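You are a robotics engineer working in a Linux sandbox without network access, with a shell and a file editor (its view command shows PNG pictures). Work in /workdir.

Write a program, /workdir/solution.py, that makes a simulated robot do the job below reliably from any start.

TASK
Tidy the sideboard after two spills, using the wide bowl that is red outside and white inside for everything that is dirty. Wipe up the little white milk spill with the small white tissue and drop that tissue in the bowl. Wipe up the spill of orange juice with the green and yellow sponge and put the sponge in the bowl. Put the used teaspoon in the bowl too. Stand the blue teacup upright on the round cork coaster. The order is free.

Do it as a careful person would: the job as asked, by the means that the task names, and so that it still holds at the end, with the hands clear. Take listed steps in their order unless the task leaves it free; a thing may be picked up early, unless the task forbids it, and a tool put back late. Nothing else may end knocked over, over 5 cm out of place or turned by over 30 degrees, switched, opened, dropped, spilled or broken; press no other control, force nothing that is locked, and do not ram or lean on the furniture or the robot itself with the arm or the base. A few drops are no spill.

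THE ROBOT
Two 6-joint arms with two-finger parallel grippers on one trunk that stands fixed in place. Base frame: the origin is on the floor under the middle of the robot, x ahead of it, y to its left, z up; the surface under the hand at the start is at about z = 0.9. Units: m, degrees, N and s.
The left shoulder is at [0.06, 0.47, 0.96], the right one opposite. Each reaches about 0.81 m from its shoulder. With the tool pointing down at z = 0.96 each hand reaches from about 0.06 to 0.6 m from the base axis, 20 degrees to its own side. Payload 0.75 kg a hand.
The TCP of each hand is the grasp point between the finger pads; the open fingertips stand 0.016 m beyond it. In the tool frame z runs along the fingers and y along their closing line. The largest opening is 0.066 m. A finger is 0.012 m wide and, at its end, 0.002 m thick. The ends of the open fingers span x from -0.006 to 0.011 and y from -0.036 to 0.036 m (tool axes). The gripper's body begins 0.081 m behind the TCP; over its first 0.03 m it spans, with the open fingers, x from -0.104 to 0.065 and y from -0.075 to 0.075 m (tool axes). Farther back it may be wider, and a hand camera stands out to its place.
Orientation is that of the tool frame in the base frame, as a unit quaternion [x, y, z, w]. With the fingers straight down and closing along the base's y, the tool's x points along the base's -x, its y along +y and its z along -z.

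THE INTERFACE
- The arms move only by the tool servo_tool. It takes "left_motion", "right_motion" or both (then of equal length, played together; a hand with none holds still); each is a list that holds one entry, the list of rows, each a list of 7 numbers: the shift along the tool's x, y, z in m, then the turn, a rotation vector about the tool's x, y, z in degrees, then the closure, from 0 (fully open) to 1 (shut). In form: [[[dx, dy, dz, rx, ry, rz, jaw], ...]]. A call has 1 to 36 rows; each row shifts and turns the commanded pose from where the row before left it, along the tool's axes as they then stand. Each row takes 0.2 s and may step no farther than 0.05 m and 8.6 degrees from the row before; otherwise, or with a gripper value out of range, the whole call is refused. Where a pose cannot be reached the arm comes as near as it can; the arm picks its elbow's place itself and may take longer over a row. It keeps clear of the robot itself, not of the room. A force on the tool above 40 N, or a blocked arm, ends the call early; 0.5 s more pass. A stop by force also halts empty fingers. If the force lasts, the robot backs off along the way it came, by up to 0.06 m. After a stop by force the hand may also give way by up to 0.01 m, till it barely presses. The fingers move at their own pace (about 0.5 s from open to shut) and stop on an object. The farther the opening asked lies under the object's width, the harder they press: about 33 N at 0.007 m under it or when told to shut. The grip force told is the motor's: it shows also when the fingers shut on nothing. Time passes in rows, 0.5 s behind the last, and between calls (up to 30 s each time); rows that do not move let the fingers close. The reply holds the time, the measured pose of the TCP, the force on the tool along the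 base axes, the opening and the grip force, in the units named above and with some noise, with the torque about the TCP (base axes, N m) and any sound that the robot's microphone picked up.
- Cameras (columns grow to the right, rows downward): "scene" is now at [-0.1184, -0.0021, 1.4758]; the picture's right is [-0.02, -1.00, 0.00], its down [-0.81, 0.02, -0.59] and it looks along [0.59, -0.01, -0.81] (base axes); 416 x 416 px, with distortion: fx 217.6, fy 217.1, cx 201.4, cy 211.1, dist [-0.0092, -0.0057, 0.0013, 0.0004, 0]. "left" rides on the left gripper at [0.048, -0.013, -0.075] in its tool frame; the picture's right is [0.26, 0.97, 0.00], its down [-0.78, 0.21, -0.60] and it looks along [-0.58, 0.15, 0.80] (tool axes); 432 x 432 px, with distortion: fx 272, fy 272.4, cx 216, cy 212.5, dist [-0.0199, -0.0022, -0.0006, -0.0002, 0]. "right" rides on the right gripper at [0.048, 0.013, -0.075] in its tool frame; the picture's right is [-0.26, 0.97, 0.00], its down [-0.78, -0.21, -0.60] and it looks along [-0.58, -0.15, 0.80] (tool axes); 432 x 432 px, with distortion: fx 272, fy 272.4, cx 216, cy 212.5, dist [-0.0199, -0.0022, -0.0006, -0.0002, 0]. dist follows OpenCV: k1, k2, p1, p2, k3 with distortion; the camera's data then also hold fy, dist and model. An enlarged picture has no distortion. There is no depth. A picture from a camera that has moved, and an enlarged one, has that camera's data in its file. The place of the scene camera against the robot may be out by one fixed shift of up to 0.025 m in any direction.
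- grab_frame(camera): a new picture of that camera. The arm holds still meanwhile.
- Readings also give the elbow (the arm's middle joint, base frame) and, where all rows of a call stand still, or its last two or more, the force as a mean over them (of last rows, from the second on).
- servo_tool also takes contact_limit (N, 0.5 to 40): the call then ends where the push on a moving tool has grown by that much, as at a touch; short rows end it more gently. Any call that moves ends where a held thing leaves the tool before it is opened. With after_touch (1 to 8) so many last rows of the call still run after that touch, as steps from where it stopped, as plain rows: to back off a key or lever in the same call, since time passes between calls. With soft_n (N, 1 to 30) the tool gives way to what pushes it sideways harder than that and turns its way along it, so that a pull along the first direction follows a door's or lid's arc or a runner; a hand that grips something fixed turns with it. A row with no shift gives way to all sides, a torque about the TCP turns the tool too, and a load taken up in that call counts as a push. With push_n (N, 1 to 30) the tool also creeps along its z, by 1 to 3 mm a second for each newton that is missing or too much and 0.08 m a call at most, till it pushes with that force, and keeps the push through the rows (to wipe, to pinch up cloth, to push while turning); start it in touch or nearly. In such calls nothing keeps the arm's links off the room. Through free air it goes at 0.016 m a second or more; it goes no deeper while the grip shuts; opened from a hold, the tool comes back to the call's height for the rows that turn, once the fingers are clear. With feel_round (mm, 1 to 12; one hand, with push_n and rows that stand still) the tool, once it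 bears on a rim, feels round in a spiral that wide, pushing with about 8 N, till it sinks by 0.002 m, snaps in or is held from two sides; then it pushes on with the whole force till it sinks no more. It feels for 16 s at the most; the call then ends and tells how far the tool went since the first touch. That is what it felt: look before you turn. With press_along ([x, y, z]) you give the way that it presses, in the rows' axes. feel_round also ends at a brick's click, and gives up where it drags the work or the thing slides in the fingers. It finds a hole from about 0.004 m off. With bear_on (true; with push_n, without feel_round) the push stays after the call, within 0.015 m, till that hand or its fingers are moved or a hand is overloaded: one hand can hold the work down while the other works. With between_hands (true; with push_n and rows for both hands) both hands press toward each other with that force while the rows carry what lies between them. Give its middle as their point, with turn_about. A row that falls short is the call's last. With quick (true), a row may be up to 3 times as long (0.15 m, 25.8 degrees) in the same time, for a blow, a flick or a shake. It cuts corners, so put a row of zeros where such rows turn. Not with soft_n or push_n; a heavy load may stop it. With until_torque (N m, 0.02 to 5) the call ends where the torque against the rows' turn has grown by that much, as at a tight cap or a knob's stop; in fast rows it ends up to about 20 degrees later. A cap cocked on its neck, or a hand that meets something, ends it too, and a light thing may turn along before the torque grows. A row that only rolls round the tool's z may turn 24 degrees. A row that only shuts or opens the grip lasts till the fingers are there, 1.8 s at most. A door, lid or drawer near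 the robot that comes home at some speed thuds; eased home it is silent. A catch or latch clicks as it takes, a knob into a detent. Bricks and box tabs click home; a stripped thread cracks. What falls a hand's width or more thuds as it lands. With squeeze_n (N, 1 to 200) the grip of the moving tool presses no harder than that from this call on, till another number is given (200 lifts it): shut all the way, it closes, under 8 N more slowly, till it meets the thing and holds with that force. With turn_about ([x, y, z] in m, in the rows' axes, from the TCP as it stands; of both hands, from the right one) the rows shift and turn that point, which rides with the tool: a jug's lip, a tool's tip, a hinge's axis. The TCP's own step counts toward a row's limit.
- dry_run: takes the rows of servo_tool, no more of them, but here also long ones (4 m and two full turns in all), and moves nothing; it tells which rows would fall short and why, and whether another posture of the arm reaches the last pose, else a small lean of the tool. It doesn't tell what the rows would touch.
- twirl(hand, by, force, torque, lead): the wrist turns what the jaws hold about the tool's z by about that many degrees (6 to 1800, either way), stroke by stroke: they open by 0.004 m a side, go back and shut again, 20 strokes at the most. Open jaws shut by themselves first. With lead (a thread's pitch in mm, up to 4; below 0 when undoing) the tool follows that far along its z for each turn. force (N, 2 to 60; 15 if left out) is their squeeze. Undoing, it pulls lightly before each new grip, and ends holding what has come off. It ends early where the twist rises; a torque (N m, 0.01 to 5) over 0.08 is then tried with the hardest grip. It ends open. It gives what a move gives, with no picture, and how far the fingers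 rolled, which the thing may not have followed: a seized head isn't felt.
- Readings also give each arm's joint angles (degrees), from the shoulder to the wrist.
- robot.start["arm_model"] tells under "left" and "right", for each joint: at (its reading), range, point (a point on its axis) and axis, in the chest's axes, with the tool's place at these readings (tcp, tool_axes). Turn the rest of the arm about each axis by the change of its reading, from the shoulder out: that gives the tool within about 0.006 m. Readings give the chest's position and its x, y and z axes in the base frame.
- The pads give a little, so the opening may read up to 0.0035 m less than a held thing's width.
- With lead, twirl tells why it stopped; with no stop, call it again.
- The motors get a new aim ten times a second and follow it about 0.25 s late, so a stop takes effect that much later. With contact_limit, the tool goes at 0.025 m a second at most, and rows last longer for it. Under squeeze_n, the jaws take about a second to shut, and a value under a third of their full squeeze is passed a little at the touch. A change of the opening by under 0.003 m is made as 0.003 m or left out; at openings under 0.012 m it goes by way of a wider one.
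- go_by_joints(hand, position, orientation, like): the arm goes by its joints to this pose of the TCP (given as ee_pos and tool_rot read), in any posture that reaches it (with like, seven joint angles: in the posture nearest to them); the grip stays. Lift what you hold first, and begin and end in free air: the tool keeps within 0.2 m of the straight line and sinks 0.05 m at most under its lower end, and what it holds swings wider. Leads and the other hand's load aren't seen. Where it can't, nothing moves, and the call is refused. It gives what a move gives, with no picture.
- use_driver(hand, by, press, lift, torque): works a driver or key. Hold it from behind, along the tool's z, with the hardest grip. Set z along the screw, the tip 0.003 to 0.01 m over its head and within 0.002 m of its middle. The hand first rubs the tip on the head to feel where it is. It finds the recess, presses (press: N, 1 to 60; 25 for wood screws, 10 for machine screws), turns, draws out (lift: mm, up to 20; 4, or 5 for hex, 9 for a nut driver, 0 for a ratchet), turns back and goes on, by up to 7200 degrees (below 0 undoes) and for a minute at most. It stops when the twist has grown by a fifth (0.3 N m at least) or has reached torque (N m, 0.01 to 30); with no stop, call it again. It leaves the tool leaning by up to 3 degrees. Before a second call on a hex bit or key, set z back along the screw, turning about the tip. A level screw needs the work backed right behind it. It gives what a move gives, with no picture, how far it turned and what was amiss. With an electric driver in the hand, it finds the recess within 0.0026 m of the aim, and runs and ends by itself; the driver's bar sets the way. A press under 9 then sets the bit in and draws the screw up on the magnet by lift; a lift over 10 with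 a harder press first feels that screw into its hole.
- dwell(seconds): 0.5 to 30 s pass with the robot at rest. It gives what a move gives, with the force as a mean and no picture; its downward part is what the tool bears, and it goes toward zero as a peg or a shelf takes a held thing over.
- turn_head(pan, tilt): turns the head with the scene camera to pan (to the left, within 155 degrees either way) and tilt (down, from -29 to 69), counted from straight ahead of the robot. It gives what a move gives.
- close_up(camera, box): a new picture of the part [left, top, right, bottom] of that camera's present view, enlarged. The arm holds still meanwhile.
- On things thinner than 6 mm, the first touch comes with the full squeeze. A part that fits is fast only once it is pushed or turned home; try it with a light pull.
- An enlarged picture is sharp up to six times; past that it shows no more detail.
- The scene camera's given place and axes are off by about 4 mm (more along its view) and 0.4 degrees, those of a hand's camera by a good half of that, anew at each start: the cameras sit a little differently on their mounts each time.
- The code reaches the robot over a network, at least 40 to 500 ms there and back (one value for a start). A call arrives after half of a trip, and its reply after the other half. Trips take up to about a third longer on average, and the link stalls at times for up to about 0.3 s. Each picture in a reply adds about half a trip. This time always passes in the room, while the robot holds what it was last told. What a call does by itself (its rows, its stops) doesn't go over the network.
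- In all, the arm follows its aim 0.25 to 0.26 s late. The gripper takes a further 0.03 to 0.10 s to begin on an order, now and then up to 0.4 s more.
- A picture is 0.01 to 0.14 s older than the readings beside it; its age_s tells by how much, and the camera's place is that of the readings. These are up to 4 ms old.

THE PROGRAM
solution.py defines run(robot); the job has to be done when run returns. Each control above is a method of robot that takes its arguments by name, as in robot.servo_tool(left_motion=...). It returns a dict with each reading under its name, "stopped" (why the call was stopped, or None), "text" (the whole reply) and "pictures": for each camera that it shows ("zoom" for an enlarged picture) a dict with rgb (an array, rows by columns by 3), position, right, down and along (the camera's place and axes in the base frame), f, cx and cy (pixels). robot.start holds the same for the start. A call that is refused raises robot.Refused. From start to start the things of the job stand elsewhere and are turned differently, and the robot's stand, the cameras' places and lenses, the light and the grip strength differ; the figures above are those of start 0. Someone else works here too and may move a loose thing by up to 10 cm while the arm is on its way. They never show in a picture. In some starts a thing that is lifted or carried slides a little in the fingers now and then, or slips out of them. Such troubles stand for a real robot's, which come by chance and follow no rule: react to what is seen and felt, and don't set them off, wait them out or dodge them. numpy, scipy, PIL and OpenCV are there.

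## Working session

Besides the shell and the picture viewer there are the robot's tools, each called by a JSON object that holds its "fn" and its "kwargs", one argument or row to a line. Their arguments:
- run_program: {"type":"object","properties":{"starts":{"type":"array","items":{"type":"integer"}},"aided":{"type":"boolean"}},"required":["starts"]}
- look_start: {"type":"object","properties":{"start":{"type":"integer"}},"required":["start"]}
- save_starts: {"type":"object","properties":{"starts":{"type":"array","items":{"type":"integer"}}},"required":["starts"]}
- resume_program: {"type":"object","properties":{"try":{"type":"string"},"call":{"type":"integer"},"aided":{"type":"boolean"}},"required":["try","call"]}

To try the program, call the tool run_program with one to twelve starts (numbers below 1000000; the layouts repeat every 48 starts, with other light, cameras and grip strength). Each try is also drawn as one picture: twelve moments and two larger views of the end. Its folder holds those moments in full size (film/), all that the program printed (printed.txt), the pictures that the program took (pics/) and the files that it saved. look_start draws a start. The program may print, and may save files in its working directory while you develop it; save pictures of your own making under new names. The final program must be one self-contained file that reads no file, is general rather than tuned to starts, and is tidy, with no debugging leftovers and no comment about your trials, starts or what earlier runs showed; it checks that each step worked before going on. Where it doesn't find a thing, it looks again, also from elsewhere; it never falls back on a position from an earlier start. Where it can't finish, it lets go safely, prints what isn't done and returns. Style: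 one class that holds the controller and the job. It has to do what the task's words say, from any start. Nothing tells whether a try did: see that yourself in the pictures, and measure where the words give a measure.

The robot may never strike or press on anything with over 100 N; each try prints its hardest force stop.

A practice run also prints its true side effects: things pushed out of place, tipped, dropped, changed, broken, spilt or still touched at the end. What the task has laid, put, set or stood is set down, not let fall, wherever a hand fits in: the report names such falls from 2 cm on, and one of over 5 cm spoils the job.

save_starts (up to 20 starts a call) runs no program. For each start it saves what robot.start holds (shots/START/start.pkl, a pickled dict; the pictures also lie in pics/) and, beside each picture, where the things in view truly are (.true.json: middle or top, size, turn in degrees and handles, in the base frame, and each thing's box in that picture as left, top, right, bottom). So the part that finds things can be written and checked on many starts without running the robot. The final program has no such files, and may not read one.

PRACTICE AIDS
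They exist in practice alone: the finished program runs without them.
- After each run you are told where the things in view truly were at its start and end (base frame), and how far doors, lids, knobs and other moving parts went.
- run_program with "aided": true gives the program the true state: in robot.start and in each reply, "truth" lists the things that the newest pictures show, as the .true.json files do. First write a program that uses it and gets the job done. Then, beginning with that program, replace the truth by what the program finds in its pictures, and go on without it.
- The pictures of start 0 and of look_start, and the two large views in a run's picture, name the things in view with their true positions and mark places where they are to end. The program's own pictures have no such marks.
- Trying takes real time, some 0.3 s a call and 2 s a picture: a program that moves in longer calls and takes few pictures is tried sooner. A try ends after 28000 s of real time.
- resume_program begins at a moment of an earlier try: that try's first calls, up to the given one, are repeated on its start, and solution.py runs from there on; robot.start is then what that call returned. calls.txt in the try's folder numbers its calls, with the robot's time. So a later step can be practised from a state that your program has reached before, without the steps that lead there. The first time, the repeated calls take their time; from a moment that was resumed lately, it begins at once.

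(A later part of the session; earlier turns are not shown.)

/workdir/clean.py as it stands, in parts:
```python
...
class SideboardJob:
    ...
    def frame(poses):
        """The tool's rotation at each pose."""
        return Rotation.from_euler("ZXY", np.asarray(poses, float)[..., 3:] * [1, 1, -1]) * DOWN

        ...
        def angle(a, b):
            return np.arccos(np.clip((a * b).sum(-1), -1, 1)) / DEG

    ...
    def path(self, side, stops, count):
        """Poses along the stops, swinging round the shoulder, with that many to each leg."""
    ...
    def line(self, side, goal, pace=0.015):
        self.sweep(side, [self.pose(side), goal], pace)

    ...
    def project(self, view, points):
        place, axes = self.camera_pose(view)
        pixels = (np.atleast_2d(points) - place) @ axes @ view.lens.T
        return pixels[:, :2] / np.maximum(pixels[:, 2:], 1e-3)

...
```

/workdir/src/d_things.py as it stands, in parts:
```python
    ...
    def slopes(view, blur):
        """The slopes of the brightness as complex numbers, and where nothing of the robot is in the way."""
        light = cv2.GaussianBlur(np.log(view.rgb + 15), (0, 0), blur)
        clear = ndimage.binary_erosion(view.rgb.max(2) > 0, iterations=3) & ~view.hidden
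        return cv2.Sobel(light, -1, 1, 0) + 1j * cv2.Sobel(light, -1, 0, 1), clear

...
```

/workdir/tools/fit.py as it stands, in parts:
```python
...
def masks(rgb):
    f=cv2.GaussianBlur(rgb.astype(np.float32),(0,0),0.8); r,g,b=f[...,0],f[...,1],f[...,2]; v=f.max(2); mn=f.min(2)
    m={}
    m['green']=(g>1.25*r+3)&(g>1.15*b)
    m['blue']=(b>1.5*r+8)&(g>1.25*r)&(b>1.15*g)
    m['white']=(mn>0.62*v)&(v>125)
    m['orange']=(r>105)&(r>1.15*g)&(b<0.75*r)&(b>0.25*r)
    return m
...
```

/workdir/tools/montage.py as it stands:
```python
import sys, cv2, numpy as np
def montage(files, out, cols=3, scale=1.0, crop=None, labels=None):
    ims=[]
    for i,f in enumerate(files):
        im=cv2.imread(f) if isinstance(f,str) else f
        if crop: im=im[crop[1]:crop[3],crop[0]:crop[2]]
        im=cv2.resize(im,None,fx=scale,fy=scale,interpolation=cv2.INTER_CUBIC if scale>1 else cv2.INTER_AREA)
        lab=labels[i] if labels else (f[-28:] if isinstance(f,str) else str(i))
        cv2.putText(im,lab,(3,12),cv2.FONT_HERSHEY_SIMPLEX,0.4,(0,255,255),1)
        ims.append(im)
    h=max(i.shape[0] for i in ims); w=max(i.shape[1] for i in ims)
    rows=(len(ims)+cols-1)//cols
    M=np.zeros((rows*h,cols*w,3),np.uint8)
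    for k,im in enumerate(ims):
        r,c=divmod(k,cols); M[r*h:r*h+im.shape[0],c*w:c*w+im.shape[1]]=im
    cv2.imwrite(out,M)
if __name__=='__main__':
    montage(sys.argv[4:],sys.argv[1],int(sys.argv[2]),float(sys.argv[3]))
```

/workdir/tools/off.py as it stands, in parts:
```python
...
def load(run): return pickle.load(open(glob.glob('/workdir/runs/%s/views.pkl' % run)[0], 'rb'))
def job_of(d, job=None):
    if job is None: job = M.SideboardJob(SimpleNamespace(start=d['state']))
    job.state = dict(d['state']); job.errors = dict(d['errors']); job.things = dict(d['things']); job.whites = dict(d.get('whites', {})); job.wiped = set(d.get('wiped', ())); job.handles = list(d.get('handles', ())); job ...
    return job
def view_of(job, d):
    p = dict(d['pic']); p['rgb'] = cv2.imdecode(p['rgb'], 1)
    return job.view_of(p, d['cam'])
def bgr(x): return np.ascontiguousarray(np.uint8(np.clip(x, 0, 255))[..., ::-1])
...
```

```bash
cd /workdir && cat src/e_look.py
```

```text
    # ------------------------------------------------------------------ looking

    def aim_head(self, pan):
        self.call("turn_head", pan=float(pan), tilt=45)
        self.call("dwell", seconds=1)
        self.wide = self.view_of(self.call("grab_frame", camera="scene")["pictures"]["scene"], "scene")
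        self.map_room(self.wide)

    def scene_view(self):
        """Three enlarged pictures of the head camera, joined to one strip across the sideboard."""
        step = self.wide.rgb.shape[1] // 3
        top = int(self.project(self.wide, [self.front + 0.25, 0, TABLE + 0.02])[0, 1] - step / 2)
        boxes = [[left, top, left + step + 2, top + step + 2] for left in (0, 2 * step, step)]
        tiles = [self.call("close_up", camera="scene", box=box)["pictures"]["zoom"] for box in boxes]
        height, width = tiles[-1]["rgb"].shape[:2]
        strip = dict(tiles[-1], cx=tiles[-1]["cx"] + width, rgb=np.zeros((height, 3 * width, 3), np.uint8))
        for tile in tiles:
            scale = strip["f"] / tile["f"]
            warp = np.float32([[scale, 0, strip["cx"] - scale * tile["cx"]],
                               [0, scale, strip["cy"] - scale * tile["cy"]]])
            cv2.warpAffine(tile["rgb"], warp, (3 * width, height), strip["rgb"], borderMode=cv2.BORDER_TRANSPARENT)
        return self.view_of(strip, "scene")

    def hand_view(self, side):
        self.call("dwell", seconds=0.5)
        return self.view_of(self.call("grab_frame", camera=side)["pictures"][side], side)

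    def survey(self):
        """Looks with the head camera and notes where the things with a known outline are."""
        self.scene = self.scene_view()
        self.note_shapes(self.scene)

    def overview(self):
        """Takes the empty hands out of the way and notes where everything is."""
        for side in SHOULDER:
            if not self.load[side]:
                self.rest(side)
        self.survey()
        self.note_flat(self.scene)

    def note_shapes(self, view, names=tuple(SHAPES)):
        """Notes which of these things a view shows, and keeps the outlines that help to calibrate."""
        for name in names:
            self.seen.discard(name)
            if any(load and load.name == name for load in self.load.values()):
                continue
            sighting = self.sight(view, name)
            if not sighting and name == "sponge" and name in self.handled:
                sighting = self.sight(view, name, "yellow")
            if not sighting:
                continue
            self.seen.add(name)
            if name == "cup" and self.on_coaster(sighting.spot):
                eye = self.camera_pose(view)[0]
                sighting.spot[:2] += (eye[:2] - sighting.spot[:2]) * BULK["coaster"][1] / (eye[2] - SHAPES[name][1])
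            moved = self.apart(sighting.spot, self.things.get(name, NOWHERE))
            poorer = sighting.cover < min(0.6, self.covers.get(name, 0) - 0.1)
            if poorer and moved < (0.03 if name == "coaster" else 0.01):
                continue
            self.things[name], self.covers[name] = sighting.spot, sighting.cover
            if name == "cup" and (moved > 0.015 or len(self.handles) != 1):
                self.note_handle(view)
            if view.camera == "scene" and name not in self.handled and (moved > 0.003 or name not in self.marks):
                sighting.mark = self.marks[name] = "%s %d" % (name, len(self.sightings))
                self.sightings.append(sighting)

    def on_coaster(self, place, within=0.045):
        return self.apart(place, self.things.get("coaster", NOWHERE)) < within

    def note_handle(self, view):
        """Where the handle doesn't show, it is before or behind the cup."""
        handle = self.find_handle(view)
        behind = np.arctan2(*(self.things["cup"][:2] - self.camera_pose(view)[0][:2])[::-1])
        self.handles = [behind, behind + np.pi] if handle is None else [handle]

    def flat_things(self, view):
        """The tissue, the spills and the spoon, as far as the view shows them on the sideboard."""
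        shown = self.open_table(view)
        bright = self.patches(view, "white", shown)
        whites = [patch for patch in bright if patch.crisp > 0.55]
        glare = [patch for patch in bright if patch.radius > 0.009 and view.camera != "scene"]
        tissue = next((p for p in whites if p.radius > 0.012 and p.area > 0.001 and p.mottle > 0.02), None)
        found = {"tissue": tissue}
        for name, patches in (("milk", whites), ("juice", self.patches(view, "orange", shown))):
            found[name] = next((p for p in patches if p is not tissue and p.radius > 0.009
                                and p.mottle < 0.045 and p.whole > 0.5), None)
        for patch in filter(None, [*found.values(), *glare]):
            shown &= patch.distance > 0.004
        unsought = view.camera != "scene" or "spoon" in self.binned
        return dict(found, spoon=self.find_spoon(view, shown, SPOON_SURE if unsought else SPOON_LIKELY))

    def note_flat(self, view, names=("tissue", "spoon", "milk", "juice")):
        found = self.flat_things(view)
        for name in names:
            thing = found[name]
            self.seen.discard(name)
            if thing and name in BULK:
                self.things[name] = np.r_[thing.middle, thing.yaw if name == "spoon" else 0]
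                self.seen.add(name)
            elif thing and (name not in self.spills or thing.area > self.spills[name].area):
                self.spills[name] = thing

    def in_place(self, name, view):
        """Whether a close view agrees that the thing is where it was noted, as far as it shows that place."""
        spot = self.things[name]
        if name == "spoon":
            near = np.array(list(product(np.arange(-6, 7), repeat=3))) * [0.002, 0.002, 1.3 * DEG]
            edges, shown = self.spoon_edges(view, spot + near)
            return edges.max() > 0.31 or shown.mean() < 0.4
        points = self.outline(name, -0.011) if name in SHAPES else self.circle(spot, 0.025, TABLE)
        pixels = self.project(view, points).T[::-1]
        colours = view.masks["green"] | view.masks["yellow"] if name == "sponge" else view.masks["grey"]
        shown = ndimage.map_coordinates(~view.hidden & (view.rgb.max(2) > 0), pixels, order=0)
        return shown.sum() < 8 or ndimage.map_coordinates(colours, pixels, order=0)[shown].mean() > 0.7

    def compare(self, side):
        """Adds what a hand camera shows of the things just surveyed to the calibration."""
        view = self.hand_view(side)
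        for name in sorted(self.seen & set(self.marks) - self.handled):
            sighting = self.sight(view, name)
            if sighting and self.apart(sighting.spot, self.things[name]) < 0.06:
                sighting.mark = self.marks[name]
                self.sightings.append(sighting)
        self.calibrate()
        self.note_shapes(self.scene)
        return view

    def look_at(self, side, place, heading, distance):
        """Goes to the easiest pose near that heading from which the hand camera sees the place, if any."""
        target = np.r_[place[:2], TABLE + 0.03]
        angles = self.leaning_out(side, target, heading + np.arange(-30, 31, 15) * DEG, np.arange(0, 46, 9) * DEG)
        poses = np.concatenate([self.placing([0.048 - 0.5 * far, 0, 0.86 * far - 0.075], target, angles)
                                for far in (distance, distance - 0.04)])
        cost = (self.strain(side, poses, SPAN, margin=0.05) + 10 * np.abs(poses[:, 3] - heading)
                + 400 * np.maximum(TABLE + 0.16 - poses[:, 2], 0))
        if cost.min() < TOO_TIGHT:
            self.use(side, SPAN)
            self.travel(side, poses[cost.argmin()])
        return cost.min() < TOO_TIGHT

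    def prepare(self):
        """Clears the view, finds the things and calibrates both arms."""
        for side in SHOULDER:
            self.jaw[side] = 0.0
            now = self.pose(side)
            inward = np.r_[SHOULDER[side][:2] + 0.22 * self.toward(self.bearing(side, now))[:2], 1.17, now[3:]]
            with suppress(RuntimeError):
                self.sweep(side, self.path(side, [now, inward, REST[side]], 12), 0.04)
        for pan in (0, 20, -20):
            self.aim_head(pan)
            bowl = self.sight(self.scene_view(), "bowl")
            if bowl:
                self.aim_head(np.arctan2(bowl.spot[1], 0.6) / DEG)
                break
        self.overview()
        for side in SHOULDER:
            self.align(side)
        self.map_room(self.wide)
        self.spills.clear()

    def align(self, side):
        """Shows the hand camera the nearest known things from several sides."""
        names = sorted(self.marks, key=lambda name: self.apart(self.things[name], SHOULDER[side]))
        for name, swing, distance in zip(names[:2] * 2, (0, 25, -45, -25), (0.3, 0.38, 0.36, 0.3)):
            heading = self.bearing(side, self.things[name]) - swing * DEG * np.sign(SHOULDER[side][1])
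            if self.look_at(side, self.things[name], heading, distance):
                self.survey()
                self.compare(side)

    def locate(self, *names):
        """Looks with the hand cameras for those things or spills that the head camera doesn't show."""
        places = [(self.back - 0.13, y) for y in (0.0, 0.15, -0.15, 0.3, -0.3)]
        places += [(self.front + 0.12, y) for y in (0.3, -0.3)]
        for name, place in product(names, [*places, None]):
            if name in (self.things if name in ("bowl", "coaster") else self.seen | set(self.spills)):
                continue
            if place is None:
                raise RuntimeError("the %s was not found" % name)
            side = "left" if place[1] >= 0 else "right"
            if self.look_at(side, place, self.bearing(side, place), 0.34):
                (self.note_shapes if name in SHAPES else self.note_flat)(self.hand_view(side), [name])

    def use(self, side, opening):
        """Gets the other arm out of the way, and has these jaws open so wide with their next move."""
        self.rest("right" if side == "left" else "left")
        self.jaw[side] = 1 - opening / SPAN
```

```bash
cd /workdir && cat src/f_job.py
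```

```text
    # ------------------------------------------------------------------ taking and putting

    def grasp_strain(self, side, poses, opening, ignore, load=None):
        """The strain at each pose and on the way down to it, with a small price on leaning."""
        return (np.maximum(self.strain(side, poses, opening, load, ignore),
                           self.strain(side, self.shifted(poses, 0.045 * UP), opening, load, ignore))
                + 4 * (poses[:, 4:] ** 2).sum(1))

    def hover(self, side, pose, height):
        """A place over the pose, drawn back toward the shoulder as far as the reach needs."""
        back = -self.toward(self.bearing(side, pose))
        ways = np.array([self.shifted(pose, height * UP + k * back) for k in (0, 0.02, 0.04, 0.07)])
        return ways[(self.strain(side, ways, SPAN / 2, self.load[side]) + np.arange(4)).argmin()]

    @staticmethod
    def easiest(name, options):
        """Of the ways to handle a thing, the one whose stages strain least."""
        best = min(options, key=lambda option: sum(option.costs) + max(option.costs))
        if max(best.costs) > TOO_TIGHT:
            raise RuntimeError("the %s is out of reach" % name)
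        return best

    def reach_for(self, name, plan):
        """Goes just over a thing by the grasp that plan gives, and plans anew if the thing has moved."""
        before = NOWHERE
        for _ in range(4):
            self.locate(name)
            grasp = self.easiest(name, plan())
            self.use(grasp.side, SPAN)
            self.travel(grasp.side, self.hover(grasp.side, grasp.pose, 0.11))
            self.survey()
            self.note_shapes(self.compare(grasp.side), {name} & set(SHAPES))
            grasp = self.easiest(name, plan())
            self.handled.add(name)
            self.use(grasp.side, grasp.opening)
            self.travel(grasp.side, self.shifted(grasp.pose, 0.05 * UP), (name,))
            if self.in_place(name, self.hand_view(grasp.side)) or self.apart(self.things[name], before) < 0.01:
                return grasp
            before = self.things[name]
            self.lift(grasp.side, 0.06)
            self.overview()
        raise RuntimeError("the %s doesn't stay in place" % name)

    def load_of(self, name, pose, balls):
        """A thing taken at this pose; the balls cover it, in the base frame."""
        balls = np.array(balls, float)
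        balls[:, :3] = self.frame(pose).inv().apply(balls[:, :3] - pose[:3])
        return SimpleNamespace(name=name, balls=balls, pose=pose)

    def check_hold(self, side, name):
        if self.state[side + "_opening"] <= (SPONGE_OPENING if name == "sponge" else HELD_OPENING):
            raise RuntimeError("the jaws have no firm hold of the %s" % name)

    def take(self, side, name, squeeze, balls):
        """Shuts the jaws on a thing and lifts it."""
        self.grip(side, 1.0, squeeze_n=squeeze)
        self.grip(side, 1.0)
        self.check_hold(side, name)
        self.load[side] = self.load_of(name, self.pose(side), balls)
        self.binned.discard(name)
        del self.things[name]
        self.lift(side, 0.05)

    def unload(self, side):
        """Notes that the hand is empty, and whether its load has gone into the bowl."""
        load, self.load[side] = self.load[side], None
        if load and self.apart(self.pose(side), self.things["bowl"]) < 0.075:
            self.binned.add(load.name)

    def let_go(self, side, opening, away=None):
        """Opens the jaws, draws them away by a shift in the tool frame and leaves upward."""
        self.unload(side)
        self.grip(side, 1 - opening / SPAN, squeeze_n=200)
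        if away:
            self.lead[side][2] = 0.008
            self.line(side, self.shifted(self.pose(side), self.frame(self.pose(side)).apply(away)), 0.008)
        self.lift(side, 0.09)

    def bowl_moved(self, side):
        """Looks at the bowl again, and tells how far it is from where it was."""
        before = self.things["bowl"]
        self.survey()
        if "bowl" not in self.seen:
            self.note_shapes(self.hand_view(side), ["bowl"])
        return self.apart(self.things["bowl"], before)

    def into_bowl(self, side, plan, height, release):
        """Releases the load in the bowl at the pose that plan gives, and feels whether the hand is empty then."""
        load = self.load[side]
        self.check_hold(side, load.name)
        for _ in range(5):
            pose, cost = plan()
            if cost > TOO_TIGHT:
                raise RuntimeError("the bowl is out of reach")
            self.travel(side, self.hover(side, pose, height))
            if self.bowl_moved(side) > 0.008:
                continue
            self.line(side, self.shifted(pose, 0.5 * height * UP))
            self.descend(side, pose)
            if self.bowl_moved(side) > 0.02:
                self.lift(side, height)
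                continue
            release()
            self.grip(side, 1.0)
            if not self.holds(side):
                return
            self.load[side] = load
            self.binned.discard(load.name)
        raise RuntimeError("the %s couldn't be left in the bowl" % load.name)

    # ------------------------------------------------------------------ the spoon

    def spoon_into_bowl(self, side, end, lean):
        """The best pose to lay the spoon head down in the bowl; end is 1 with its head forward."""
        headings, rolls, slopes = self.grid(range(0, 360, 15), range(-45, 46, 15), (28, 20, 10, 0))
        back = end * (SPOON_GRIP + 0.06 * np.sin(slopes))[:, None] * self.toward(headings)
        heights = TABLE + 0.082 - 0.015 * slopes / slopes.max()
        poses = np.c_[self.things["bowl"][:2] - back[:, :2], heights, headings, rolls, lean - end * slopes]
        cost = self.grasp_strain(side, poses, 0.02, ()) + 25 * (slopes.max() - slopes) + 15 * rolls ** 2
        return poses[cost.argmin()], cost.min()

    def spoon_grasps(self):
        """The jaws take the handle where it widens; if they stand askew, they turn it straight as they shut."""
        yaw = self.things["spoon"][2]
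        x, y = self.things["spoon"][:2] - SPOON_GRIP * self.toward(yaw)[:2]
        skews, rolls = self.grid(range(-54, 55, 9), (0, -12, 12))
        for side, end, lean in product(SHOULDER, (1, -1), np.arange(-20, 51, 10) * DEG):
            angles = np.c_[yaw + (end < 0) * np.pi + skews, rolls, np.full_like(skews, lean)]
            poses = self.placing([0.0025, 0, FINGERTIP], [x, y, TABLE + 0.008 * abs(np.sin(lean))], angles)
            poses[:, 2] += 0.025 * np.abs(rolls)
            cost = self.grasp_strain(side, poses, 0.05, ("spoon",)) + 25 * skews ** 2 + 300 * rolls ** 2
            best = cost.argmin()
            yield SimpleNamespace(side=side, end=end, opening=0.042 + 0.02 * abs(skews[best]), pose=poses[best],
                                  costs=[cost[best], self.spoon_into_bowl(side, end, lean)[1]])

    def clear_spoon(self):
        self.locate("bowl")
        grasp = self.reach_for("spoon", self.spoon_grasps)
        side, along = grasp.side, self.toward(grasp.pose[3])
        self.touch(side, grasp.pose)
        if grasp.pose[4]:
            self.line(side, self.shifted(self.pose(side), -0.016 * UP))
        middle = np.r_[self.pose(side)[:2], TABLE + 0.008] + grasp.end * SPOON_GRIP * along
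        self.take(side, "spoon", 200, [[*middle + k * along, 0.014] for k in (-0.06, -0.03, 0.03, 0.06)])
        self.into_bowl(side, lambda: self.spoon_into_bowl(side, grasp.end, grasp.pose[5]), 0.11,
                       lambda: self.let_go(side, 0.022, (0, 0, -0.025)))

    # ------------------------------------------------------------------ wiping

    def lanes(self, points, heading, pitch, run_out):
        """The corners of a zigzag over the points, with its strokes along the heading."""
        axes = np.array([self.toward(heading)[:2], self.toward(heading + np.pi / 2)[:2]])
        low, high = (points @ axes.T).min(0), (points @ axes.T).max(0)
        count = int((high[1] - low[1]) / pitch) + 1
        offsets = (low[1] + high[1]) / 2 + pitch * (np.arange(count) - (count - 1) / 2)
        ends = [low[0] - run_out, high[0] + run_out]
        return np.array([[end, offset] for k, offset in enumerate(offsets) for end in ends[::(-1) ** k]]) @ axes

    def strokes(self, side, points, pad, angles, load, ignore, pitch, run_out):
        """The easiest zigzag of the pad, a point of the tool, over the points; and its strain."""
        best = None
        for heading in self.bearing(side, points.mean(0)) + np.array([90, 0, 45, 135]) * DEG:
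            corners = self.lanes(points, heading, pitch, run_out)
            poses = np.array([self.placing(pad, np.r_[corner, TABLE], angles) for corner in corners])
            cost = self.grasp_strain(side, poses.reshape(-1, 6), 0.005, ignore, load).reshape(len(corners), -1).max(0)
            cost += 40 * angles[:, 1] ** 2
            if best is None or cost.min() < best[1] - 2:
                best = poses[:, cost.argmin()], cost.min()
        return best

    def residue(self, name):
        """The places near a spill where the head camera still sees its colour."""
        spill, view = self.spills[name], self.scene
        rgb = cv2.GaussianBlur(self.chart(view, view.rgb, TABLE), (0, 0), 0.8)
        ground = cv2.medianBlur(np.uint8(np.clip(rgb, 0, 255)), 81).astype(np.float32)
        tint = spill.colour - ground
        share = ((rgb - ground) * tint).sum(2) / ((tint ** 2).sum(2) + 1)
        off = np.linalg.norm(rgb - ground - share[..., None] * tint, axis=2) / (np.linalg.norm(tint, axis=2) + 1)
        points = self.places((share > 0.5) & (off < 0.25) & self.open_table(view) & ~spill.glare)
        return points[np.linalg.norm(points - spill.middle, axis=1) < 0.08]

    def wipe(self, side, name, plan, touch):
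        """Wipes a spill with what the hand holds, harder each round, until none of it is left.

        With touch the strokes keep to the height where the hand felt the top; else to the planned one.
        """
        points = self.spills[name].points
        for depth in (0.002, 0.005, 0.008, 0.008):
            poses, cost = plan(points)
            if cost > TOO_TIGHT:
                raise RuntimeError("the %s is out of reach" % name)
            self.travel(side, self.shifted(poses[0], 0.05 * UP))
            self.descend(side, poses[0], feel=0.012 * touch)
            poses[:, 2] = (self.pose(side)[2] if touch else poses[0, 2] + 0.002) - depth
            try:
                for pose in [*poses[1:], *poses[-2::-1]]:
                    self.line(side, pose, 0.01)
                    self.settle(side, pose, (0, 0, 1 - touch), 1)
            except RuntimeError:
                if not self.load[side]:
                    raise
            self.lift(side, 0.06)
            self.step_aside(side, self.spills[name].middle)
            self.survey()
            points = self.residue(name)
            if len(points) * CELL ** 2 < 2e-5:
                self.wiped.add(name)
                return
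        raise RuntimeError("some %s is left" % name)

    def step_aside(self, side, place):
        """Moves the hand low and not far, to where the head camera sees the place."""
        now = self.pose(side)
        poses = np.array([self.shifted(now, far * self.toward(way) + rise * UP) for far, way, rise
                          in product((0.13, 0.17), np.arange(0, 360, 20) * DEG, (0, 0.04, 0.09))])
        centres, radii = self.balls(side, poses, 0.01, self.load[side])
        sight = self.camera_pose(self.scene)[0] - np.r_[place, TABLE]
        aside = np.linalg.norm(np.cross(centres - np.r_[place, TABLE], sight / np.linalg.norm(sight)), axis=2)
        cost = (self.strain(side, poses, 0.01, self.load[side], margin=0.03) + 60 * (poses[:, 2] - now[2])
                + 1000 * np.maximum(0.085 - (aside - radii).min(1), 0)
                + 600 * np.maximum(self.front + 0.09 - poses[:, 0], 0))
        self.travel(side, poses[cost.argmin()])

    # ------------------------------------------------------------------ the tissue and the milk

    def tissue_strokes(self, side, points):
        middle = points.mean(0)
        headings = self.bearing(side, middle) + np.arange(-105, 106, 15) * DEG
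        angles = self.leaning_out(side, middle, headings, np.arange(0, 56, 5) * DEG)
        return self.strokes(side, points, [0, 0, FINGERTIP + 0.002], angles, None, ("tissue",), 0.016, 0.02)

    def tissue_into_bowl(self, side):
        bowl = np.r_[self.things["bowl"][:2], TABLE + 0.075]
        angles = self.leaning_out(side, bowl, np.arange(0, 360, 20) * DEG, np.arange(0, 61, 5) * DEG)
        poses = self.placing([0, 0, FINGERTIP + 0.01], bowl, angles)
        cost = self.grasp_strain(side, poses, 0.04, ()) + np.abs(self.wrap(poses[:, 3] - self.bearing(side, bowl)))
        return poses[cost.argmin()], cost.min()

    def tissue_grasps(self):
        angles = self.grid(range(0, 360, 15), [0], range(0, 46, 5)).T
        poses = self.placing([0, 0, FINGERTIP], np.r_[self.things["tissue"][:2], TABLE], angles)
        poses[:, 2] += 0.007 * np.sin(poses[:, 5])
        for side in SHOULDER:
            cost = (self.grasp_strain(side, poses, 0.05, ("tissue",))
                    + np.abs(self.wrap(poses[:, 3] - self.bearing(side, poses))))
            costs = [cost.min(), self.tissue_into_bowl(side)[1]]
            if "milk" not in self.wiped:
                costs.append(self.tissue_strokes(side, self.spills["milk"].points)[1])
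            yield SimpleNamespace(side=side, opening=0.05, pose=poses[cost.argmin()], costs=costs)

    def drop_tissue(self, side):
        """A tissue may cling to a fingertip, so the jaws clap until the hand camera sees none there."""
        low = self.pose(side)
        high = self.shifted(low, 0.04 * UP - 0.02 * self.toward(self.bearing(side, low)))
        self.grip(side, 0.0, squeeze_n=200)
        for _ in range(5):
            self.call("servo_tool", **{side + "_motion": [[[0] * 6 + [jaw] for jaw in (1, 1, 1, 0, 0, 0) * 3]]})
            before = self.hand_view(side)
            self.line(side, high)
            if self.clinging(before, self.hand_view(side)) < 250:
                self.unload(side)
                self.lift(side, 0.06)
                return
            self.line(side, low)
        raise RuntimeError("the tissue clings to the fingers")

    def clear_milk(self):
        self.locate("bowl", "milk")
        grasp = self.reach_for("tissue", self.tissue_grasps)
        side = grasp.side
        self.touch(side, grasp.pose)
        self.line(side, self.shifted(self.pose(side), -0.012 * UP))
        self.take(side, "tissue", 200, [[*self.things["tissue"][:2], TABLE - 0.01, 0.04]])
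        if "milk" not in self.wiped:
            self.wipe(side, "milk", lambda points: self.tissue_strokes(side, points), touch=True)
        self.into_bowl(side, lambda: self.tissue_into_bowl(side), 0.1, lambda: self.drop_tissue(side))

    # ------------------------------------------------------------------ the sponge and the juice

    def sponge_balls(self):
        return [[*self.things["sponge"][:2], TABLE + 0.016, 0.045]]

    def sponge_strokes(self, side, points, load, end):
        """The sponge dips at its free end, so that it meets the top before the fingers do."""
        angles = self.grid(range(0, 360, 15), [0], [load.pose[5] / DEG - 15 * end]).T
        pad = load.balls[0, :3] + self.frame(load.pose).inv().apply(-0.0125 * UP)
        return self.strokes(side, points, pad, angles, load, ("sponge",), 0.035, 0.015)

    def sponge_into_bowl(self, side, load, end):
        headings, rolls, dips = self.grid(range(0, 360, 15), range(-45, 46, 15), range(-30, 46, 15))
        angles = np.c_[headings, rolls, load.pose[5] - end * dips]
        poses = self.placing(load.balls[0, :3], np.r_[self.things["bowl"][:2], TABLE + 0.064], angles)
        poses = np.concatenate([self.shifted(poses, rise * UP) for rise in (0, 0.008, 0.016)])
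        cost = (self.grasp_strain(side, poses, 0.05, ()) + np.tile(20 * ((dips - 15 * DEG) ** 2 + rolls ** 2), 3)
                + np.repeat([0, 4, 12], len(dips)))
        return poses[cost.argmin()], cost.min()

    def corner_grasp(self, side, end, lean, long, short):
        """The sponge is as wide as the jaws, so they slide over a corner and pinch that.

        They do so not quite open, which leaves them room to let go of it again.
        """
        x, y, yaw = self.things["sponge"]
        long, short = long * self.toward(yaw), short * self.toward(yaw + np.pi / 2)
        out = (long + short) / np.sqrt(2)
        corner = np.array([x, y, TABLE + 0.007 + 0.007 * np.sin(lean)]) + 0.048 * long + 0.0325 * short
        pose = np.r_[corner - 0.003 * out + FINGERTIP * np.cos(lean) * UP,
                     np.arctan2(out[1], out[0]) + (end > 0) * np.pi, 0, lean]
        inside = self.shifted(pose, -0.029 * out)
        wet = min((np.linalg.norm(spill.points - pose[:2], axis=1).min()
                   for name, spill in self.spills.items() if name not in self.wiped), default=1)
        cost = (self.grasp_strain(side, np.array([pose, inside]), SPAN, ("sponge",)).max() + 20 * lean + 2 * (end < 0)
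                + 150 * max(0.05 - wet, 0) + 300 * max(self.front + 0.04 - pose[0], 0))
        return SimpleNamespace(side=side, end=end, opening=0.059, pose=pose, inside=inside, costs=[cost])

    def sponge_grasps(self):
        for side, end, lean in product(SHOULDER, (1, -1), np.arange(0, 41, 10) * DEG):
            corners = (self.corner_grasp(side, end, lean, *corner) for corner in product((1, -1), repeat=2))
            grasp = min(corners, key=lambda option: option.costs)
            if grasp.costs[0] < TOO_TIGHT:
                load = self.load_of("sponge", grasp.inside, self.sponge_balls())
                grasp.costs.append(self.sponge_into_bowl(side, load, end)[1])
                if "juice" not in self.wiped:
                    grasp.costs.append(self.sponge_strokes(side, self.spills["juice"].points, load, end)[1])
            yield grasp

    def clear_juice(self):
        self.locate("bowl", "juice")
        grasp = self.reach_for("sponge", self.sponge_grasps)
        side = grasp.side
        self.touch(side, self.shifted(grasp.pose, -0.007 * UP))
        self.line(side, self.shifted(grasp.pose, 0.035 * UP))
        self.descend(side, grasp.pose)
        self.line(side, grasp.inside, 0.006)
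        self.settle(side, grasp.inside)
        self.take(side, "sponge", 200, self.sponge_balls())
        load = self.load[side]
        if "juice" not in self.wiped:
            self.wipe(side, "juice", lambda points: self.sponge_strokes(side, points, load, grasp.end), touch=False)
        self.into_bowl(side, lambda: self.sponge_into_bowl(side, load, grasp.end), 0.09,
                       lambda: self.let_go(side, SPAN, (0.03 * grasp.end, 0, -0.012)))

    # ------------------------------------------------------------------ the cup

    def rim_poses(self, grip, place, ignore, load=None):
        """Poses that pinch the rim of a cup at this place, all round it, and the strain of each.

        A grip is the arm, the side of the tool that the cup is on (1 is left), and the lean.
        """
        side, hand, lean = grip
        points = place + 0.05 * UP - hand * 0.04 * self.toward(COMPASS + np.pi / 2)
        poses = np.c_[points, COMPASS, np.tile([hand * 8 * DEG, lean], (len(COMPASS), 1))]
        turned = np.abs(self.wrap(COMPASS - self.bearing(side, place)))
        return poses, self.grasp_strain(side, poses, 0.04, ignore, load) + 10 * lean ** 2 + turned

    def cup_balls(self, place, turn=0.0):
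        handles = [[*place + 0.045 * UP + 0.057 * self.toward(handle + turn), 0.014] for handle in self.handles]
        return np.array([[*place + 0.035 * UP, 0.04], *handles])

    def cup_crowding(self, place, turn):
        balls = self.cup_balls(place, turn)
        gaps = np.array(list(self.gaps(balls[:, :3], balls[:, 3], ("cup", "handle", "coaster"))))
        return (np.maximum(0.015 - gaps[:, 1:], 0) / 0.003).max(initial=0) ** 2

    def cup_place(self):
        return np.r_[self.things["cup"][:2], TABLE + 0.006 * self.on_coaster(self.things["cup"])]

    def cup_grasps(self):
        """The grasps that bring the cup to the coaster, or to a free spot for the other arm."""
        grips = list(product(SHOULDER, (1, -1), np.arange(0, 51, 10) * DEG))
        coaster, away = np.r_[self.things["coaster"][:2], TABLE + 0.006], ("cup", "handle", "coaster")
        picks = {grip: self.rim_poses(grip, self.cup_place(), ("cup", "coaster")) for grip in grips}
        puts = {grip: self.rim_poses(grip, coaster, away)[1] for grip in grips}
        crowding = circulant([self.cup_crowding(coaster, turn) for turn in COMPASS])

        def way(grip, onward, relay=None, rest=()):
            poses, costs = picks[grip]
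            best = (costs + onward).argmin()
            return SimpleNamespace(side=grip[0], grip=grip, opening=0.04, pose=poses[best], relay=relay,
                                   costs=[costs[best], onward[best], *rest])

        ways = [way(grip, (crowding + puts[grip][:, None]).min(0)) for grip in grips]
        firsts = [grip for grip in grips if picks[grip][1].min() < TOO_TIGHT]
        seconds = [grip for grip in grips if puts[grip].min() < TOO_TIGHT]
        if seconds and min(sum(direct.costs) for direct in ways) > self.relay_price:
            for x, y in product(np.arange(self.front + 0.09, self.back - 0.09, 0.04), np.arange(-0.2, 0.21, 0.04)):
                spot = np.array([x, y, TABLE])
                if min(gap.min() for gap in self.gaps(spot + [[0, 0, 0.01], [0, 0, 0.055]], 0.045, away[:2])) > 0.02:
                    there = {grip: self.rim_poses(grip, spot, away)[1].min() for grip in set(firsts + seconds)}
                    rest = min(([there[grip], puts[grip].min(), self.relay_price] for grip in seconds), key=sum)
                    ways += [way(grip, np.full(len(COMPASS), there[grip]), spot, rest) for grip in firsts]
        return ways

    def onward_strain(self, place, turn):
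        """The strain of bringing the cup on to the coaster once it stands at this place, turned by so much."""
        later = copy(self)
        later.things, later.handles = dict(self.things, cup=place), [handle + turn for handle in self.handles]
        later.relay_price = np.inf
        return min(sum(way.costs) for way in later.cup_grasps())

    def cup_put(self, grasp, place):
        """The best pose to set the cup down; at a stop on its way, so that the other arm gets past its handle."""
        poses, cost = self.rim_poses(grasp.grip, place, ("coaster",))
        turns = COMPASS - grasp.pose[3]
        cost += [self.cup_crowding(place, turn) for turn in turns]
        if cost.min() > 1.5 * TOO_TIGHT:
            raise RuntimeError("the coaster is out of reach")
        if grasp.relay is None:
            return poses[cost.argmin()]
        self.relay_price *= 2
        return poses[min(cost.argsort()[:14], key=lambda k: cost[k] + self.onward_strain(place, turns[k]))]

    def move_cup(self):
        """Takes the cup by its rim and stands it on the coaster, or on the way to it."""
        self.locate("coaster")
        grasp = self.reach_for("cup", self.cup_grasps)
        side = grasp.side
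        self.descend(side, grasp.pose)
        self.take(side, "cup", 25, self.cup_balls(self.cup_place()))
        for _ in range(4):
            place = np.r_[self.things["coaster"][:2], TABLE + 0.006] if grasp.relay is None else grasp.relay
            pose = self.cup_put(grasp, place)
            self.travel(side, self.shifted(pose, 0.04 * UP), ("coaster",))
            self.survey()
            if grasp.relay is not None or self.on_coaster(place, 0.008):
                break
            self.step_aside(side, self.things["coaster"][:2])
            self.survey()
        self.descend(side, pose, feel=0.02)
        self.things["cup"], self.handles = place * [1, 1, 0], []
        self.let_go(side, 0.04)

    # ------------------------------------------------------------------ the job

    def finished(self, name):
        """Whether the last overview shows this thing's part of the job as done."""
        if name == "cup":
            return name in self.seen and self.on_coaster(self.things[name], 0.015)
        if name == "sponge":
            if "juice" not in self.wiped:
                return False
            colours = self.scene.masks["green"] | self.scene.masks["yellow"]
            points = self.places(self.chart(self.scene, colours, SHAPES["bowl"][1]) > 0.5)
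            return (np.linalg.norm(points - self.things["bowl"][:2], axis=1) < 0.086).sum() * CELL ** 2 > 0.002
        return name in self.binned and name not in self.seen and (name == "spoon" or "milk" in self.wiped)

    def recover(self):
        """Sets down what a hand still holds, where it was taken if it gets there, and lifts the hands clear."""
        for side in SHOULDER:
            load = self.load[side]
            if load:
                with suppress(RuntimeError):
                    self.lift(side, 0.04)
                    self.travel(side, self.shifted(load.pose, 0.05 * UP), ("coaster",))
            if self.load[side]:
                self.descend(side, self.shifted(self.pose(side), (load.pose[2] - self.pose(side)[2]) * UP), feel=0.01)
            if self.pose(side)[2] < TABLE + 0.13:
                self.let_go(side, max(SPAN * (1 - self.jaw[side]), 0.04))

    def attempt(self, name, step):
        """Tries a step, gets out of any trouble that it runs into, and looks at what came of it."""
        self.troubles[name] = "it didn't end as it should"
        for actions in ([step, self.recover, self.recover], [self.overview, self.recover]):
            for action in actions:
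                try:
                    action()
                    break
                except (RuntimeError, self.robot.Refused) as trouble:
                    self.troubles[name] = trouble

    def run(self):
        steps = {"spoon": self.clear_spoon, "tissue": self.clear_milk, "sponge": self.clear_juice, "cup": self.move_cup}
        self.attempt("survey", self.prepare)
        for _, name, _ in product(range(3), steps, range(3)):
            if not self.finished(name):
                self.attempt(name, steps[name])
        for name in {"milk", "juice"} - self.wiped:
            print("Not done: the %s is not wiped up." % name)
        for name in steps:
            if not self.finished(name):
                print("Not done: the %s is not in its place, as %s." % (name, self.troubles.get(name, "it was moved")))


def run(robot):
    SideboardJob(robot).run()
```

```bash
cd /workdir && cat tools/off.py exp/dev.py exp/resume.py; ls runs/031_start124 runs/030_start124 runs/029_start124; tail -30 runs/031_start124/log.txt; cat /tmp/x.py
```

```text
"""offline replay helpers"""
import pickle, sys, glob, importlib.util, numpy as np, cv2
from types import SimpleNamespace
sys.path.insert(0, '/workdir/tools')
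from montage import montage
np.set_printoptions(suppress=True, linewidth=200, precision=3)
spec = importlib.util.spec_from_file_location('clean', '/workdir/clean.py'); M = importlib.util.module_from_spec(spec); spec.loader.exec_module(M)
def load(run): return pickle.load(open(glob.glob('/workdir/runs/%s/views.pkl' % run)[0], 'rb'))
def job_of(d, job=None):
    if job is None: job = M.SideboardJob(SimpleNamespace(start=d['state']))
    job.state = dict(d['state']); job.errors = dict(d['errors']); job.things = dict(d['things']); job.whites = dict(d.get('whites', {})); job.wiped = set(d.get('wiped', ())); job.handles = list(d.get('handles', ())); job.level = dict(d.get('level', dict(left=0., right=0.)))
    return job
def view_of(job, d):
    p = dict(d['pic']); p['rgb'] = cv2.imdecode(p['rgb'], 1)
    return job.view_of(p, d['cam'])
def bgr(x): return np.ascontiguousarray(np.uint8(np.clip(x, 0, 255))[..., ::-1])
def truth(d): return {t['name']: t for t in d['state'].get('truth', [])} if isinstance(d['state'].get('truth'), list) else d['state'].get('truth')
TN = {'bowl': 'noodle bowl', 'cup': 'teacup', 'coaster': 'coaster', 'sponge': 'sponge', 'spoon': 'teaspoon', 'tissue': 'small tissue'}
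def true_spot(T, n):
    t = T.get(TN[n])
    if t is None: return None
    c = np.array((t.get('centre') or t.get('top'))[:2]); yaw = np.radians(t.get('yaw', 0))
    if n == 'cup': c = c - 0.013 * np.array([np.cos(yaw), np.sin(yaw)])
    return np.r_[c, yaw]


# ---- development tracing (not part of the final program)
import pickle, time, traceback, functools
np.set_printoptions(suppress=True, linewidth=200, precision=3)
LOG = open('log.txt', 'w'); DUMP = []; CALLS = open('moves.txt', 'w')
def say(*a): print(*a, file=LOG, flush=True)
def _fmt(x):
    if isinstance(x, np.ndarray):
        if x.shape == (6,): return '[%.3f %.3f %.3f h%.0f r%.0f l%.0f]' % (*x[:3], *np.degrees(x[3:]))
        return str(x) if x.size < 8 else 'arr%s' % (x.shape,)
    if isinstance(x, SimpleNamespace): return '{%s}' % ' '.join('%s=%s' % (k, _fmt(v)) for k, v in vars(x).items() if k not in ('distance', 'glare', 'rgb', 'masks', 'hidden', 'lens', 'axes', 'basis', 'pivot'))
    if isinstance(x, (tuple, list)): return '(%s)' % ', '.join(map(_fmt, x))
    if isinstance(x, float): return '%.3f' % x
    return '' if callable(x) else str(x)
def _trace(name):
    f = getattr(SideboardJob, name)
    @functools.wraps(f)
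    def g(self, *a, **k):
        t = time.process_time()
        try: r = f(self, *a, **k)
        except Exception as e:
            if not getattr(e, 'told', 0): say('%6.1f #%d !! %s: %r' % (self.state['time'], self.n, name, e)); e.told = 1
            raise
        side = a[0] if a and isinstance(a[0], str) and a[0] in SHOULDER else None
        tail = ' @%s g%.4f F%s' % (_fmt(self.pose(side)), self.state[side + '_opening'], np.round(self.state[side + '_wrist_force'])) if side and name in MOVES else ''
        if name in ('survey', 'overview'): tail = ' '.join('%s%s' % (n, self.things[n][:3 if n in ('spoon', 'sponge') else 2].round(3)) for n in sorted(self.seen) if n in self.things and (n in SHAPES) == (name == 'survey')) + (' H%s' % np.degrees(self.handles).round() if name == 'survey' else '') + ' ' + ' '.join('%s%s%.0f' % (n, s.middle, s.area * 1e4) for n, s in self.spills.items() if n not in self.wiped and name == 'overview')
        if name == 'compare': r0 = None; tail = 'scene %s arm %s n%d' % ((self.errors['scene'] * [57, 57, 57, 1e3, 1e3, 1e3]).round(1), np.degrees(self.errors[side][:6]).round(1), len(self.sightings))
        if name == 'touch': tail += ' level %.4f' % self.level[side]
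        if name == 'in_place': tail = ' %s' % a[0]
        if name == 'map_room': tail = 'front %.3f jugs %s' % (self.front, self.jugs)
        say('%6.1f #%d %s %s -> %s%s%s' % (self.state['time'], self.n, name, '' if name in ('map_room', 'in_place', 'clinging') else ' '.join(_fmt(x) for x in a), '' if r is None or name == 'compare' else _fmt(r), tail, ' cpu%.1f' % (time.process_time() - t) if time.process_time() - t > 3 else ''))
        return r
    setattr(SideboardJob, name, g)
MOVES = 'touch travel descend take let_go lift step_aside line'.split()
for _n in MOVES + 'survey overview compare map_room in_place clinging reach_for into_bowl residue clear_spoon clear_milk clear_juice move_cup recover'.split(): _trace(_n)
_call = SideboardJob.call; SideboardJob.n = 0
def _c(self, control, **k):
    r = _call(self, control, **k); self.n += 1
    for s in SHOULDER:
        if s + '_motion' in k: print(self.n, '%.1f' % self.state['time'], s[0], 'rows', len(k[s + '_motion'][0]), _fmt(self.pose(s)), 'lead', (self.lead[s] * [1e3, 1e3, 1e3, 57, 57, 57]).round(0), 'F', np.round(self.state[s + '_wrist_force']), 'g%.4f' % self.state[s + '_opening'], file=CALLS, flush=True)
    if r.get('stopped'): say('   stop:', r['stopped'], '|', [l for l in r['text'].split('\n') if 'stopped' in l])
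    odd = [l for l in r['text'].split('\n') if any(w in l for w in ('sound', 'heard', 'short', 'thud'))]
    if odd: say('   text:', odd)
    return r
SideboardJob.call = _c
_view = SideboardJob.view_of
def _v(self, picture, camera):
    p = dict(picture); p['rgb'] = cv2.imencode('.png', p['rgb'])[1]
    DUMP.append(dict(n=self.n, pic=p, cam=camera, state={k: v for k, v in self.state.items() if k not in ('pictures', 'text', 'arm_model')}, errors=dict(self.errors), things=dict(self.things), wiped=set(self.wiped), binned=set(self.binned), handles=list(self.handles), room=(self.front, self.jugs), load={s: l and l.name for s, l in self.load.items()}, whites=dict(self.whites), level=dict(self.level)))
    return _view(self, picture, camera)
SideboardJob.view_of = _v
def run(robot):
    job = SideboardJob(robot); t = time.process_time()
    try: job.run()
    except BaseException: say(traceback.format_exc()); raise
    finally: pickle.dump(DUMP, open('views.pkl', 'wb')); say('done', [n for n in ('spoon', 'tissue', 'sponge', 'cup') if job.finished(n)], sorted(job.wiped), 'cpu %.0f' % (time.process_time() - t))

def restore(job, run_name, n):
    D = pickle.load(open('/workdir/runs/%s/views.pkl' % run_name, 'rb'))
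    d = [d for d in D if d['n'] <= n][-1]
    job.errors, job.things, job.whites = dict(d['errors']), dict(d['things']), dict(d['whites'])
    job.wiped, job.binned, job.handles = set(d['wiped']), set(d['binned']), list(d['handles'])
    job.handled = set('bowl cup coaster sponge spoon tissue'.split())
    w = [d for d in D if d['cam'] == 'scene' and 'dist' in d['pic']][-1]
    job.wide = _view(job, dict(w['pic'], rgb=cv2.imdecode(w['pic']['rgb'], 1)), 'scene'); job.wide.hidden[:] = False; job.wide.hidden[int(job.wide.lens[1, 2]) + 90:] = True
    job.map_room(job.wide)
    return D
def snap(job, cam, tag):
    r = job.call('grab_frame', camera=cam); cv2.imwrite('snap_%s.png' % tag, r['pictures'][cam]['rgb'][..., ::-1])
    say(tag, [(t['name'], t['centre'], t.get('yaw')) for t in r.get('truth', []) if t['name'] in ('small tissue', 'sponge', 'teaspoon', 'teacup', 'noodle bowl')])
def run(robot):
    job = SideboardJob(robot)
    try: experiment(job)
    except BaseException: say(traceback.format_exc()); raise
    finally: pickle.dump(DUMP, open('views.pkl', 'wb'))
runs/029_start124:
calls.txt
film
film.png
log.txt
moves.txt
pics
printed.txt
snap_0h.png
snap_0s.png
snap_1h.png
snap_1s.png
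snap_2h.png
snap_2s.png
snap_3h.png
snap_3s.png
solution.py
views.pkl

runs/030_start124:
calls.txt
film
film.png
log.txt
moves.txt
pics
printed.txt
snap_0h.png
snap_0s.png
snap_1h.png
snap_1s.png
snap_2h.png
snap_2s.png
snap_3h.png
snap_3s.png
solution.py
views.pkl

runs/031_start124:
calls.txt
film
film.png
log.txt
moves.txt
pics
printed.txt
snap_0h.png
snap_1h.png
snap_2h.png
snap_3h.png
snap_4h.png
snap_5h.png
solution.py
views.pkl
 217.9 #4 line right [0.356 -0.037 1.040 h60 r-2 l19] ->  @[0.356 -0.038 1.019 h60 r-2 l17] g0.0660 F[ -1.  -2. -10.]
 219.2 #6 clinging  -> 2472
=== unclapped 2472
0h [('small tissue', [0.337, -0.001, 0.929], None), ('noodle bowl', [0.37, -0.01, 0.942], -90.0), ('teaspoon', [0.354, 0.013, 0.949], -71.0), ('sponge', [0.325, 0.15, 0.916], None), ('teacup', [0.293, -0.327, 0.931], -44.0)]
 220.6 #8 line right [0.368 -0.020 1.000 h60 r-2 l19] ->  @[0.365 -0.024 1.002 h60 r-2 l19] g0.0660 F[-10. -15.  -4.]
 223.2 #11 line right [0.356 -0.037 1.040 h60 r-2 l19] ->  @[0.356 -0.038 1.023 h60 r-2 l18] g0.0660 F[ 6.  8. -4.]
 224.2 #13 clinging  -> 2804
=== unclapped 2804
1h [('small tissue', [0.337, -0.001, 0.929], None), ('noodle bowl', [0.37, -0.01, 0.942], -90.0), ('teaspoon', [0.354, 0.013, 0.949], -71.0), ('sponge', [0.325, 0.15, 0.916], None), ('teacup', [0.293, -0.327, 0.931], -44.0)]
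 225.8 #15 line right [0.368 -0.020 1.000 h60 r-2 l19] ->  @[0.364 -0.025 1.003 h60 r-2 l19] g0.0660 F[ -9. -13.  -3.]
 228.3 #18 line right [0.356 -0.037 1.040 h60 r-2 l19] ->  @[0.355 -0.038 1.020 h60 r-2 l17] g0.0660 F[ 2.  2. -6.]
 229.4 #20 clinging  -> 2887
=== unclapped 2887
2h [('small tissue', [0.337, -0.001, 0.929], None), ('noodle bowl', [0.37, -0.01, 0.942], -90.0), ('teaspoon', [0.354, 0.013, 0.949], -71.0), ('sponge', [0.325, 0.15, 0.916], None), ('teacup', [0.293, -0.327, 0.931], -44.0)]
 230.8 #22 line right [0.368 -0.020 1.000 h60 r-2 l19] ->  @[0.364 -0.024 1.002 h60 r-2 l19] g0.0660 F[ -8. -12.  -1.]
 236.0 #26 line right [0.356 -0.037 1.040 h60 r-2 l19] ->  @[0.356 -0.036 1.024 h60 r-1 l18] g0.0660 F[ 8. 14. -1.]
 237.1 #28 clinging  -> 3004
=== clapped 3004
3h [('small tissue', [0.337, -0.001, 0.929], None), ('noodle bowl', [0.37, -0.01, 0.942], -90.0), ('teaspoon', [0.354, 0.013, 0.949], -71.0), ('sponge', [0.325, 0.15, 0.916], None), ('teacup', [0.293, -0.327, 0.931], -44.0)]
 238.6 #30 line right [0.368 -0.020 1.000 h60 r-2 l19] ->  @[0.365 -0.023 1.005 h60 r-2 l20] g0.0660 F[-2. -2.  3.]
 243.8 #34 line right [0.356 -0.037 1.040 h60 r-2 l19] ->  @[0.355 -0.037 1.019 h60 r-1 l17] g0.0660 F[ -2.  -1. -10.]
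 244.9 #36 clinging  -> 2838
=== clapped 2838
4h [('small tissue', [0.337, -0.001, 0.929], None), ('noodle bowl', [0.37, -0.01, 0.942], -90.0), ('teaspoon', [0.354, 0.013, 0.949], -71.0), ('sponge', [0.325, 0.15, 0.916], None), ('teacup', [0.293, -0.327, 0.931], -44.0)]
 246.3 #38 line right [0.368 -0.020 1.000 h60 r-2 l19] ->  @[0.365 -0.023 1.006 h60 r-2 l20] g0.0660 F[-1. -2.  5.]
 251.4 #42 line right [0.356 -0.037 1.040 h60 r-2 l19] ->  @[0.355 -0.038 1.021 h60 r-1 l17] g0.0660 F[ -2.  -2. -10.]
 252.5 #44 clinging  -> 2657
=== clapped 2657
5h [('small tissue', [0.337, -0.001, 0.929], None), ('noodle bowl', [0.37, -0.01, 0.942], -90.0), ('teaspoon', [0.354, 0.013, 0.949], -71.0), ('sponge', [0.325, 0.15, 0.916], None), ('teacup', [0.293, -0.327, 0.931], -44.0)]
 254.1 #46 line right [0.368 -0.020 1.000 h60 r-2 l19] ->  @[0.364 -0.024 1.001 h60 r-1 l19] g0.0660 F[-11. -14.  -4.]
def experiment(job):
    restore(job, '028_start124', 172); side = 'right'
    job.jaw[side] = 1.0
    low = job.pose(side); high = job.shifted(low, 0.04 * UP - 0.02 * job.toward(job.bearing(side, low)))
    job.grip(side, 0.0, squeeze_n=200)
    for k in range(3):
        a = job.hand_view(side); job.line(side, high); say('=== unclapped', job.clinging(a, job.hand_view(side))); snap(job, side, '%dh' % k); job.line(side, low)
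    for k in range(3, 6):
        job.call("servo_tool", **{side + "_motion": [[[0] * 6 + [jaw] for jaw in (1, 1, 1, 0, 0, 0)]]})
        a = job.hand_view(side); job.line(side, high); say('=== clapped', job.clinging(a, job.hand_view(side))); snap(job, side, '%dh' % k); job.line(side, low)
```

```bash
cd /workdir && cat > /tmp/t.py <<'E'
import sys; sys.path.insert(0,'tools')
from off import *
D=load('031_start124')
D=[d for d in D if d['cam']=='right']
print([d['n'] for d in D])
ims=[]
for a,b in ((D[0],D[1]),):
    j=job_of(a); va=view_of(j,a); j=job_of(b); vb=view_of(j,b)
    (before, clear), (after, _) = j.slopes(va, 1.5), j.slopes(vb, 1.5)
    pose = j.pose('right')
    tips = j.project(vb, pose[:3] + j.frame(pose).apply([[0, y, .016] for y in (-0.03, 0.03)]))
    near = np.zeros(clear.shape, np.uint8); cv2.line(near, *tips.astype(int), 1, 170)
    near = (near > 0) & M.ndimage.binary_erosion(clear & va.masks["grey"] & vb.masks["grey"], iterations=4)
    B,A=before.mean(2),after.mean(2)
    ag=np.cos(np.angle(B/(A+1e-9)))*(np.minimum(abs(A),abs(B))>.08)*near
    o=bgr(vb.rgb); o[ag>.9]=(0,0,255); o[ag<-.9]=(255,0,0); o[va.hidden]//=2
    ims+=[bgr(va.rgb),bgr(vb.rgb),o]
ims+=[cv2.imread('runs/029_start124/snap_1h.png'),cv2.imread('runs/029_start124/snap_2h.png'),cv2.imread('runs/030_start124/snap_0h.png')]
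cv2.imwrite('/tmp/v.png',np.vstack([np.hstack(ims[:3]),np.hstack(ims[3:])]))
E
python /tmp/t.py
```

```text
[3, 6, 10, 13, 17, 20, 25, 28, 33, 36, 41, 44]
```

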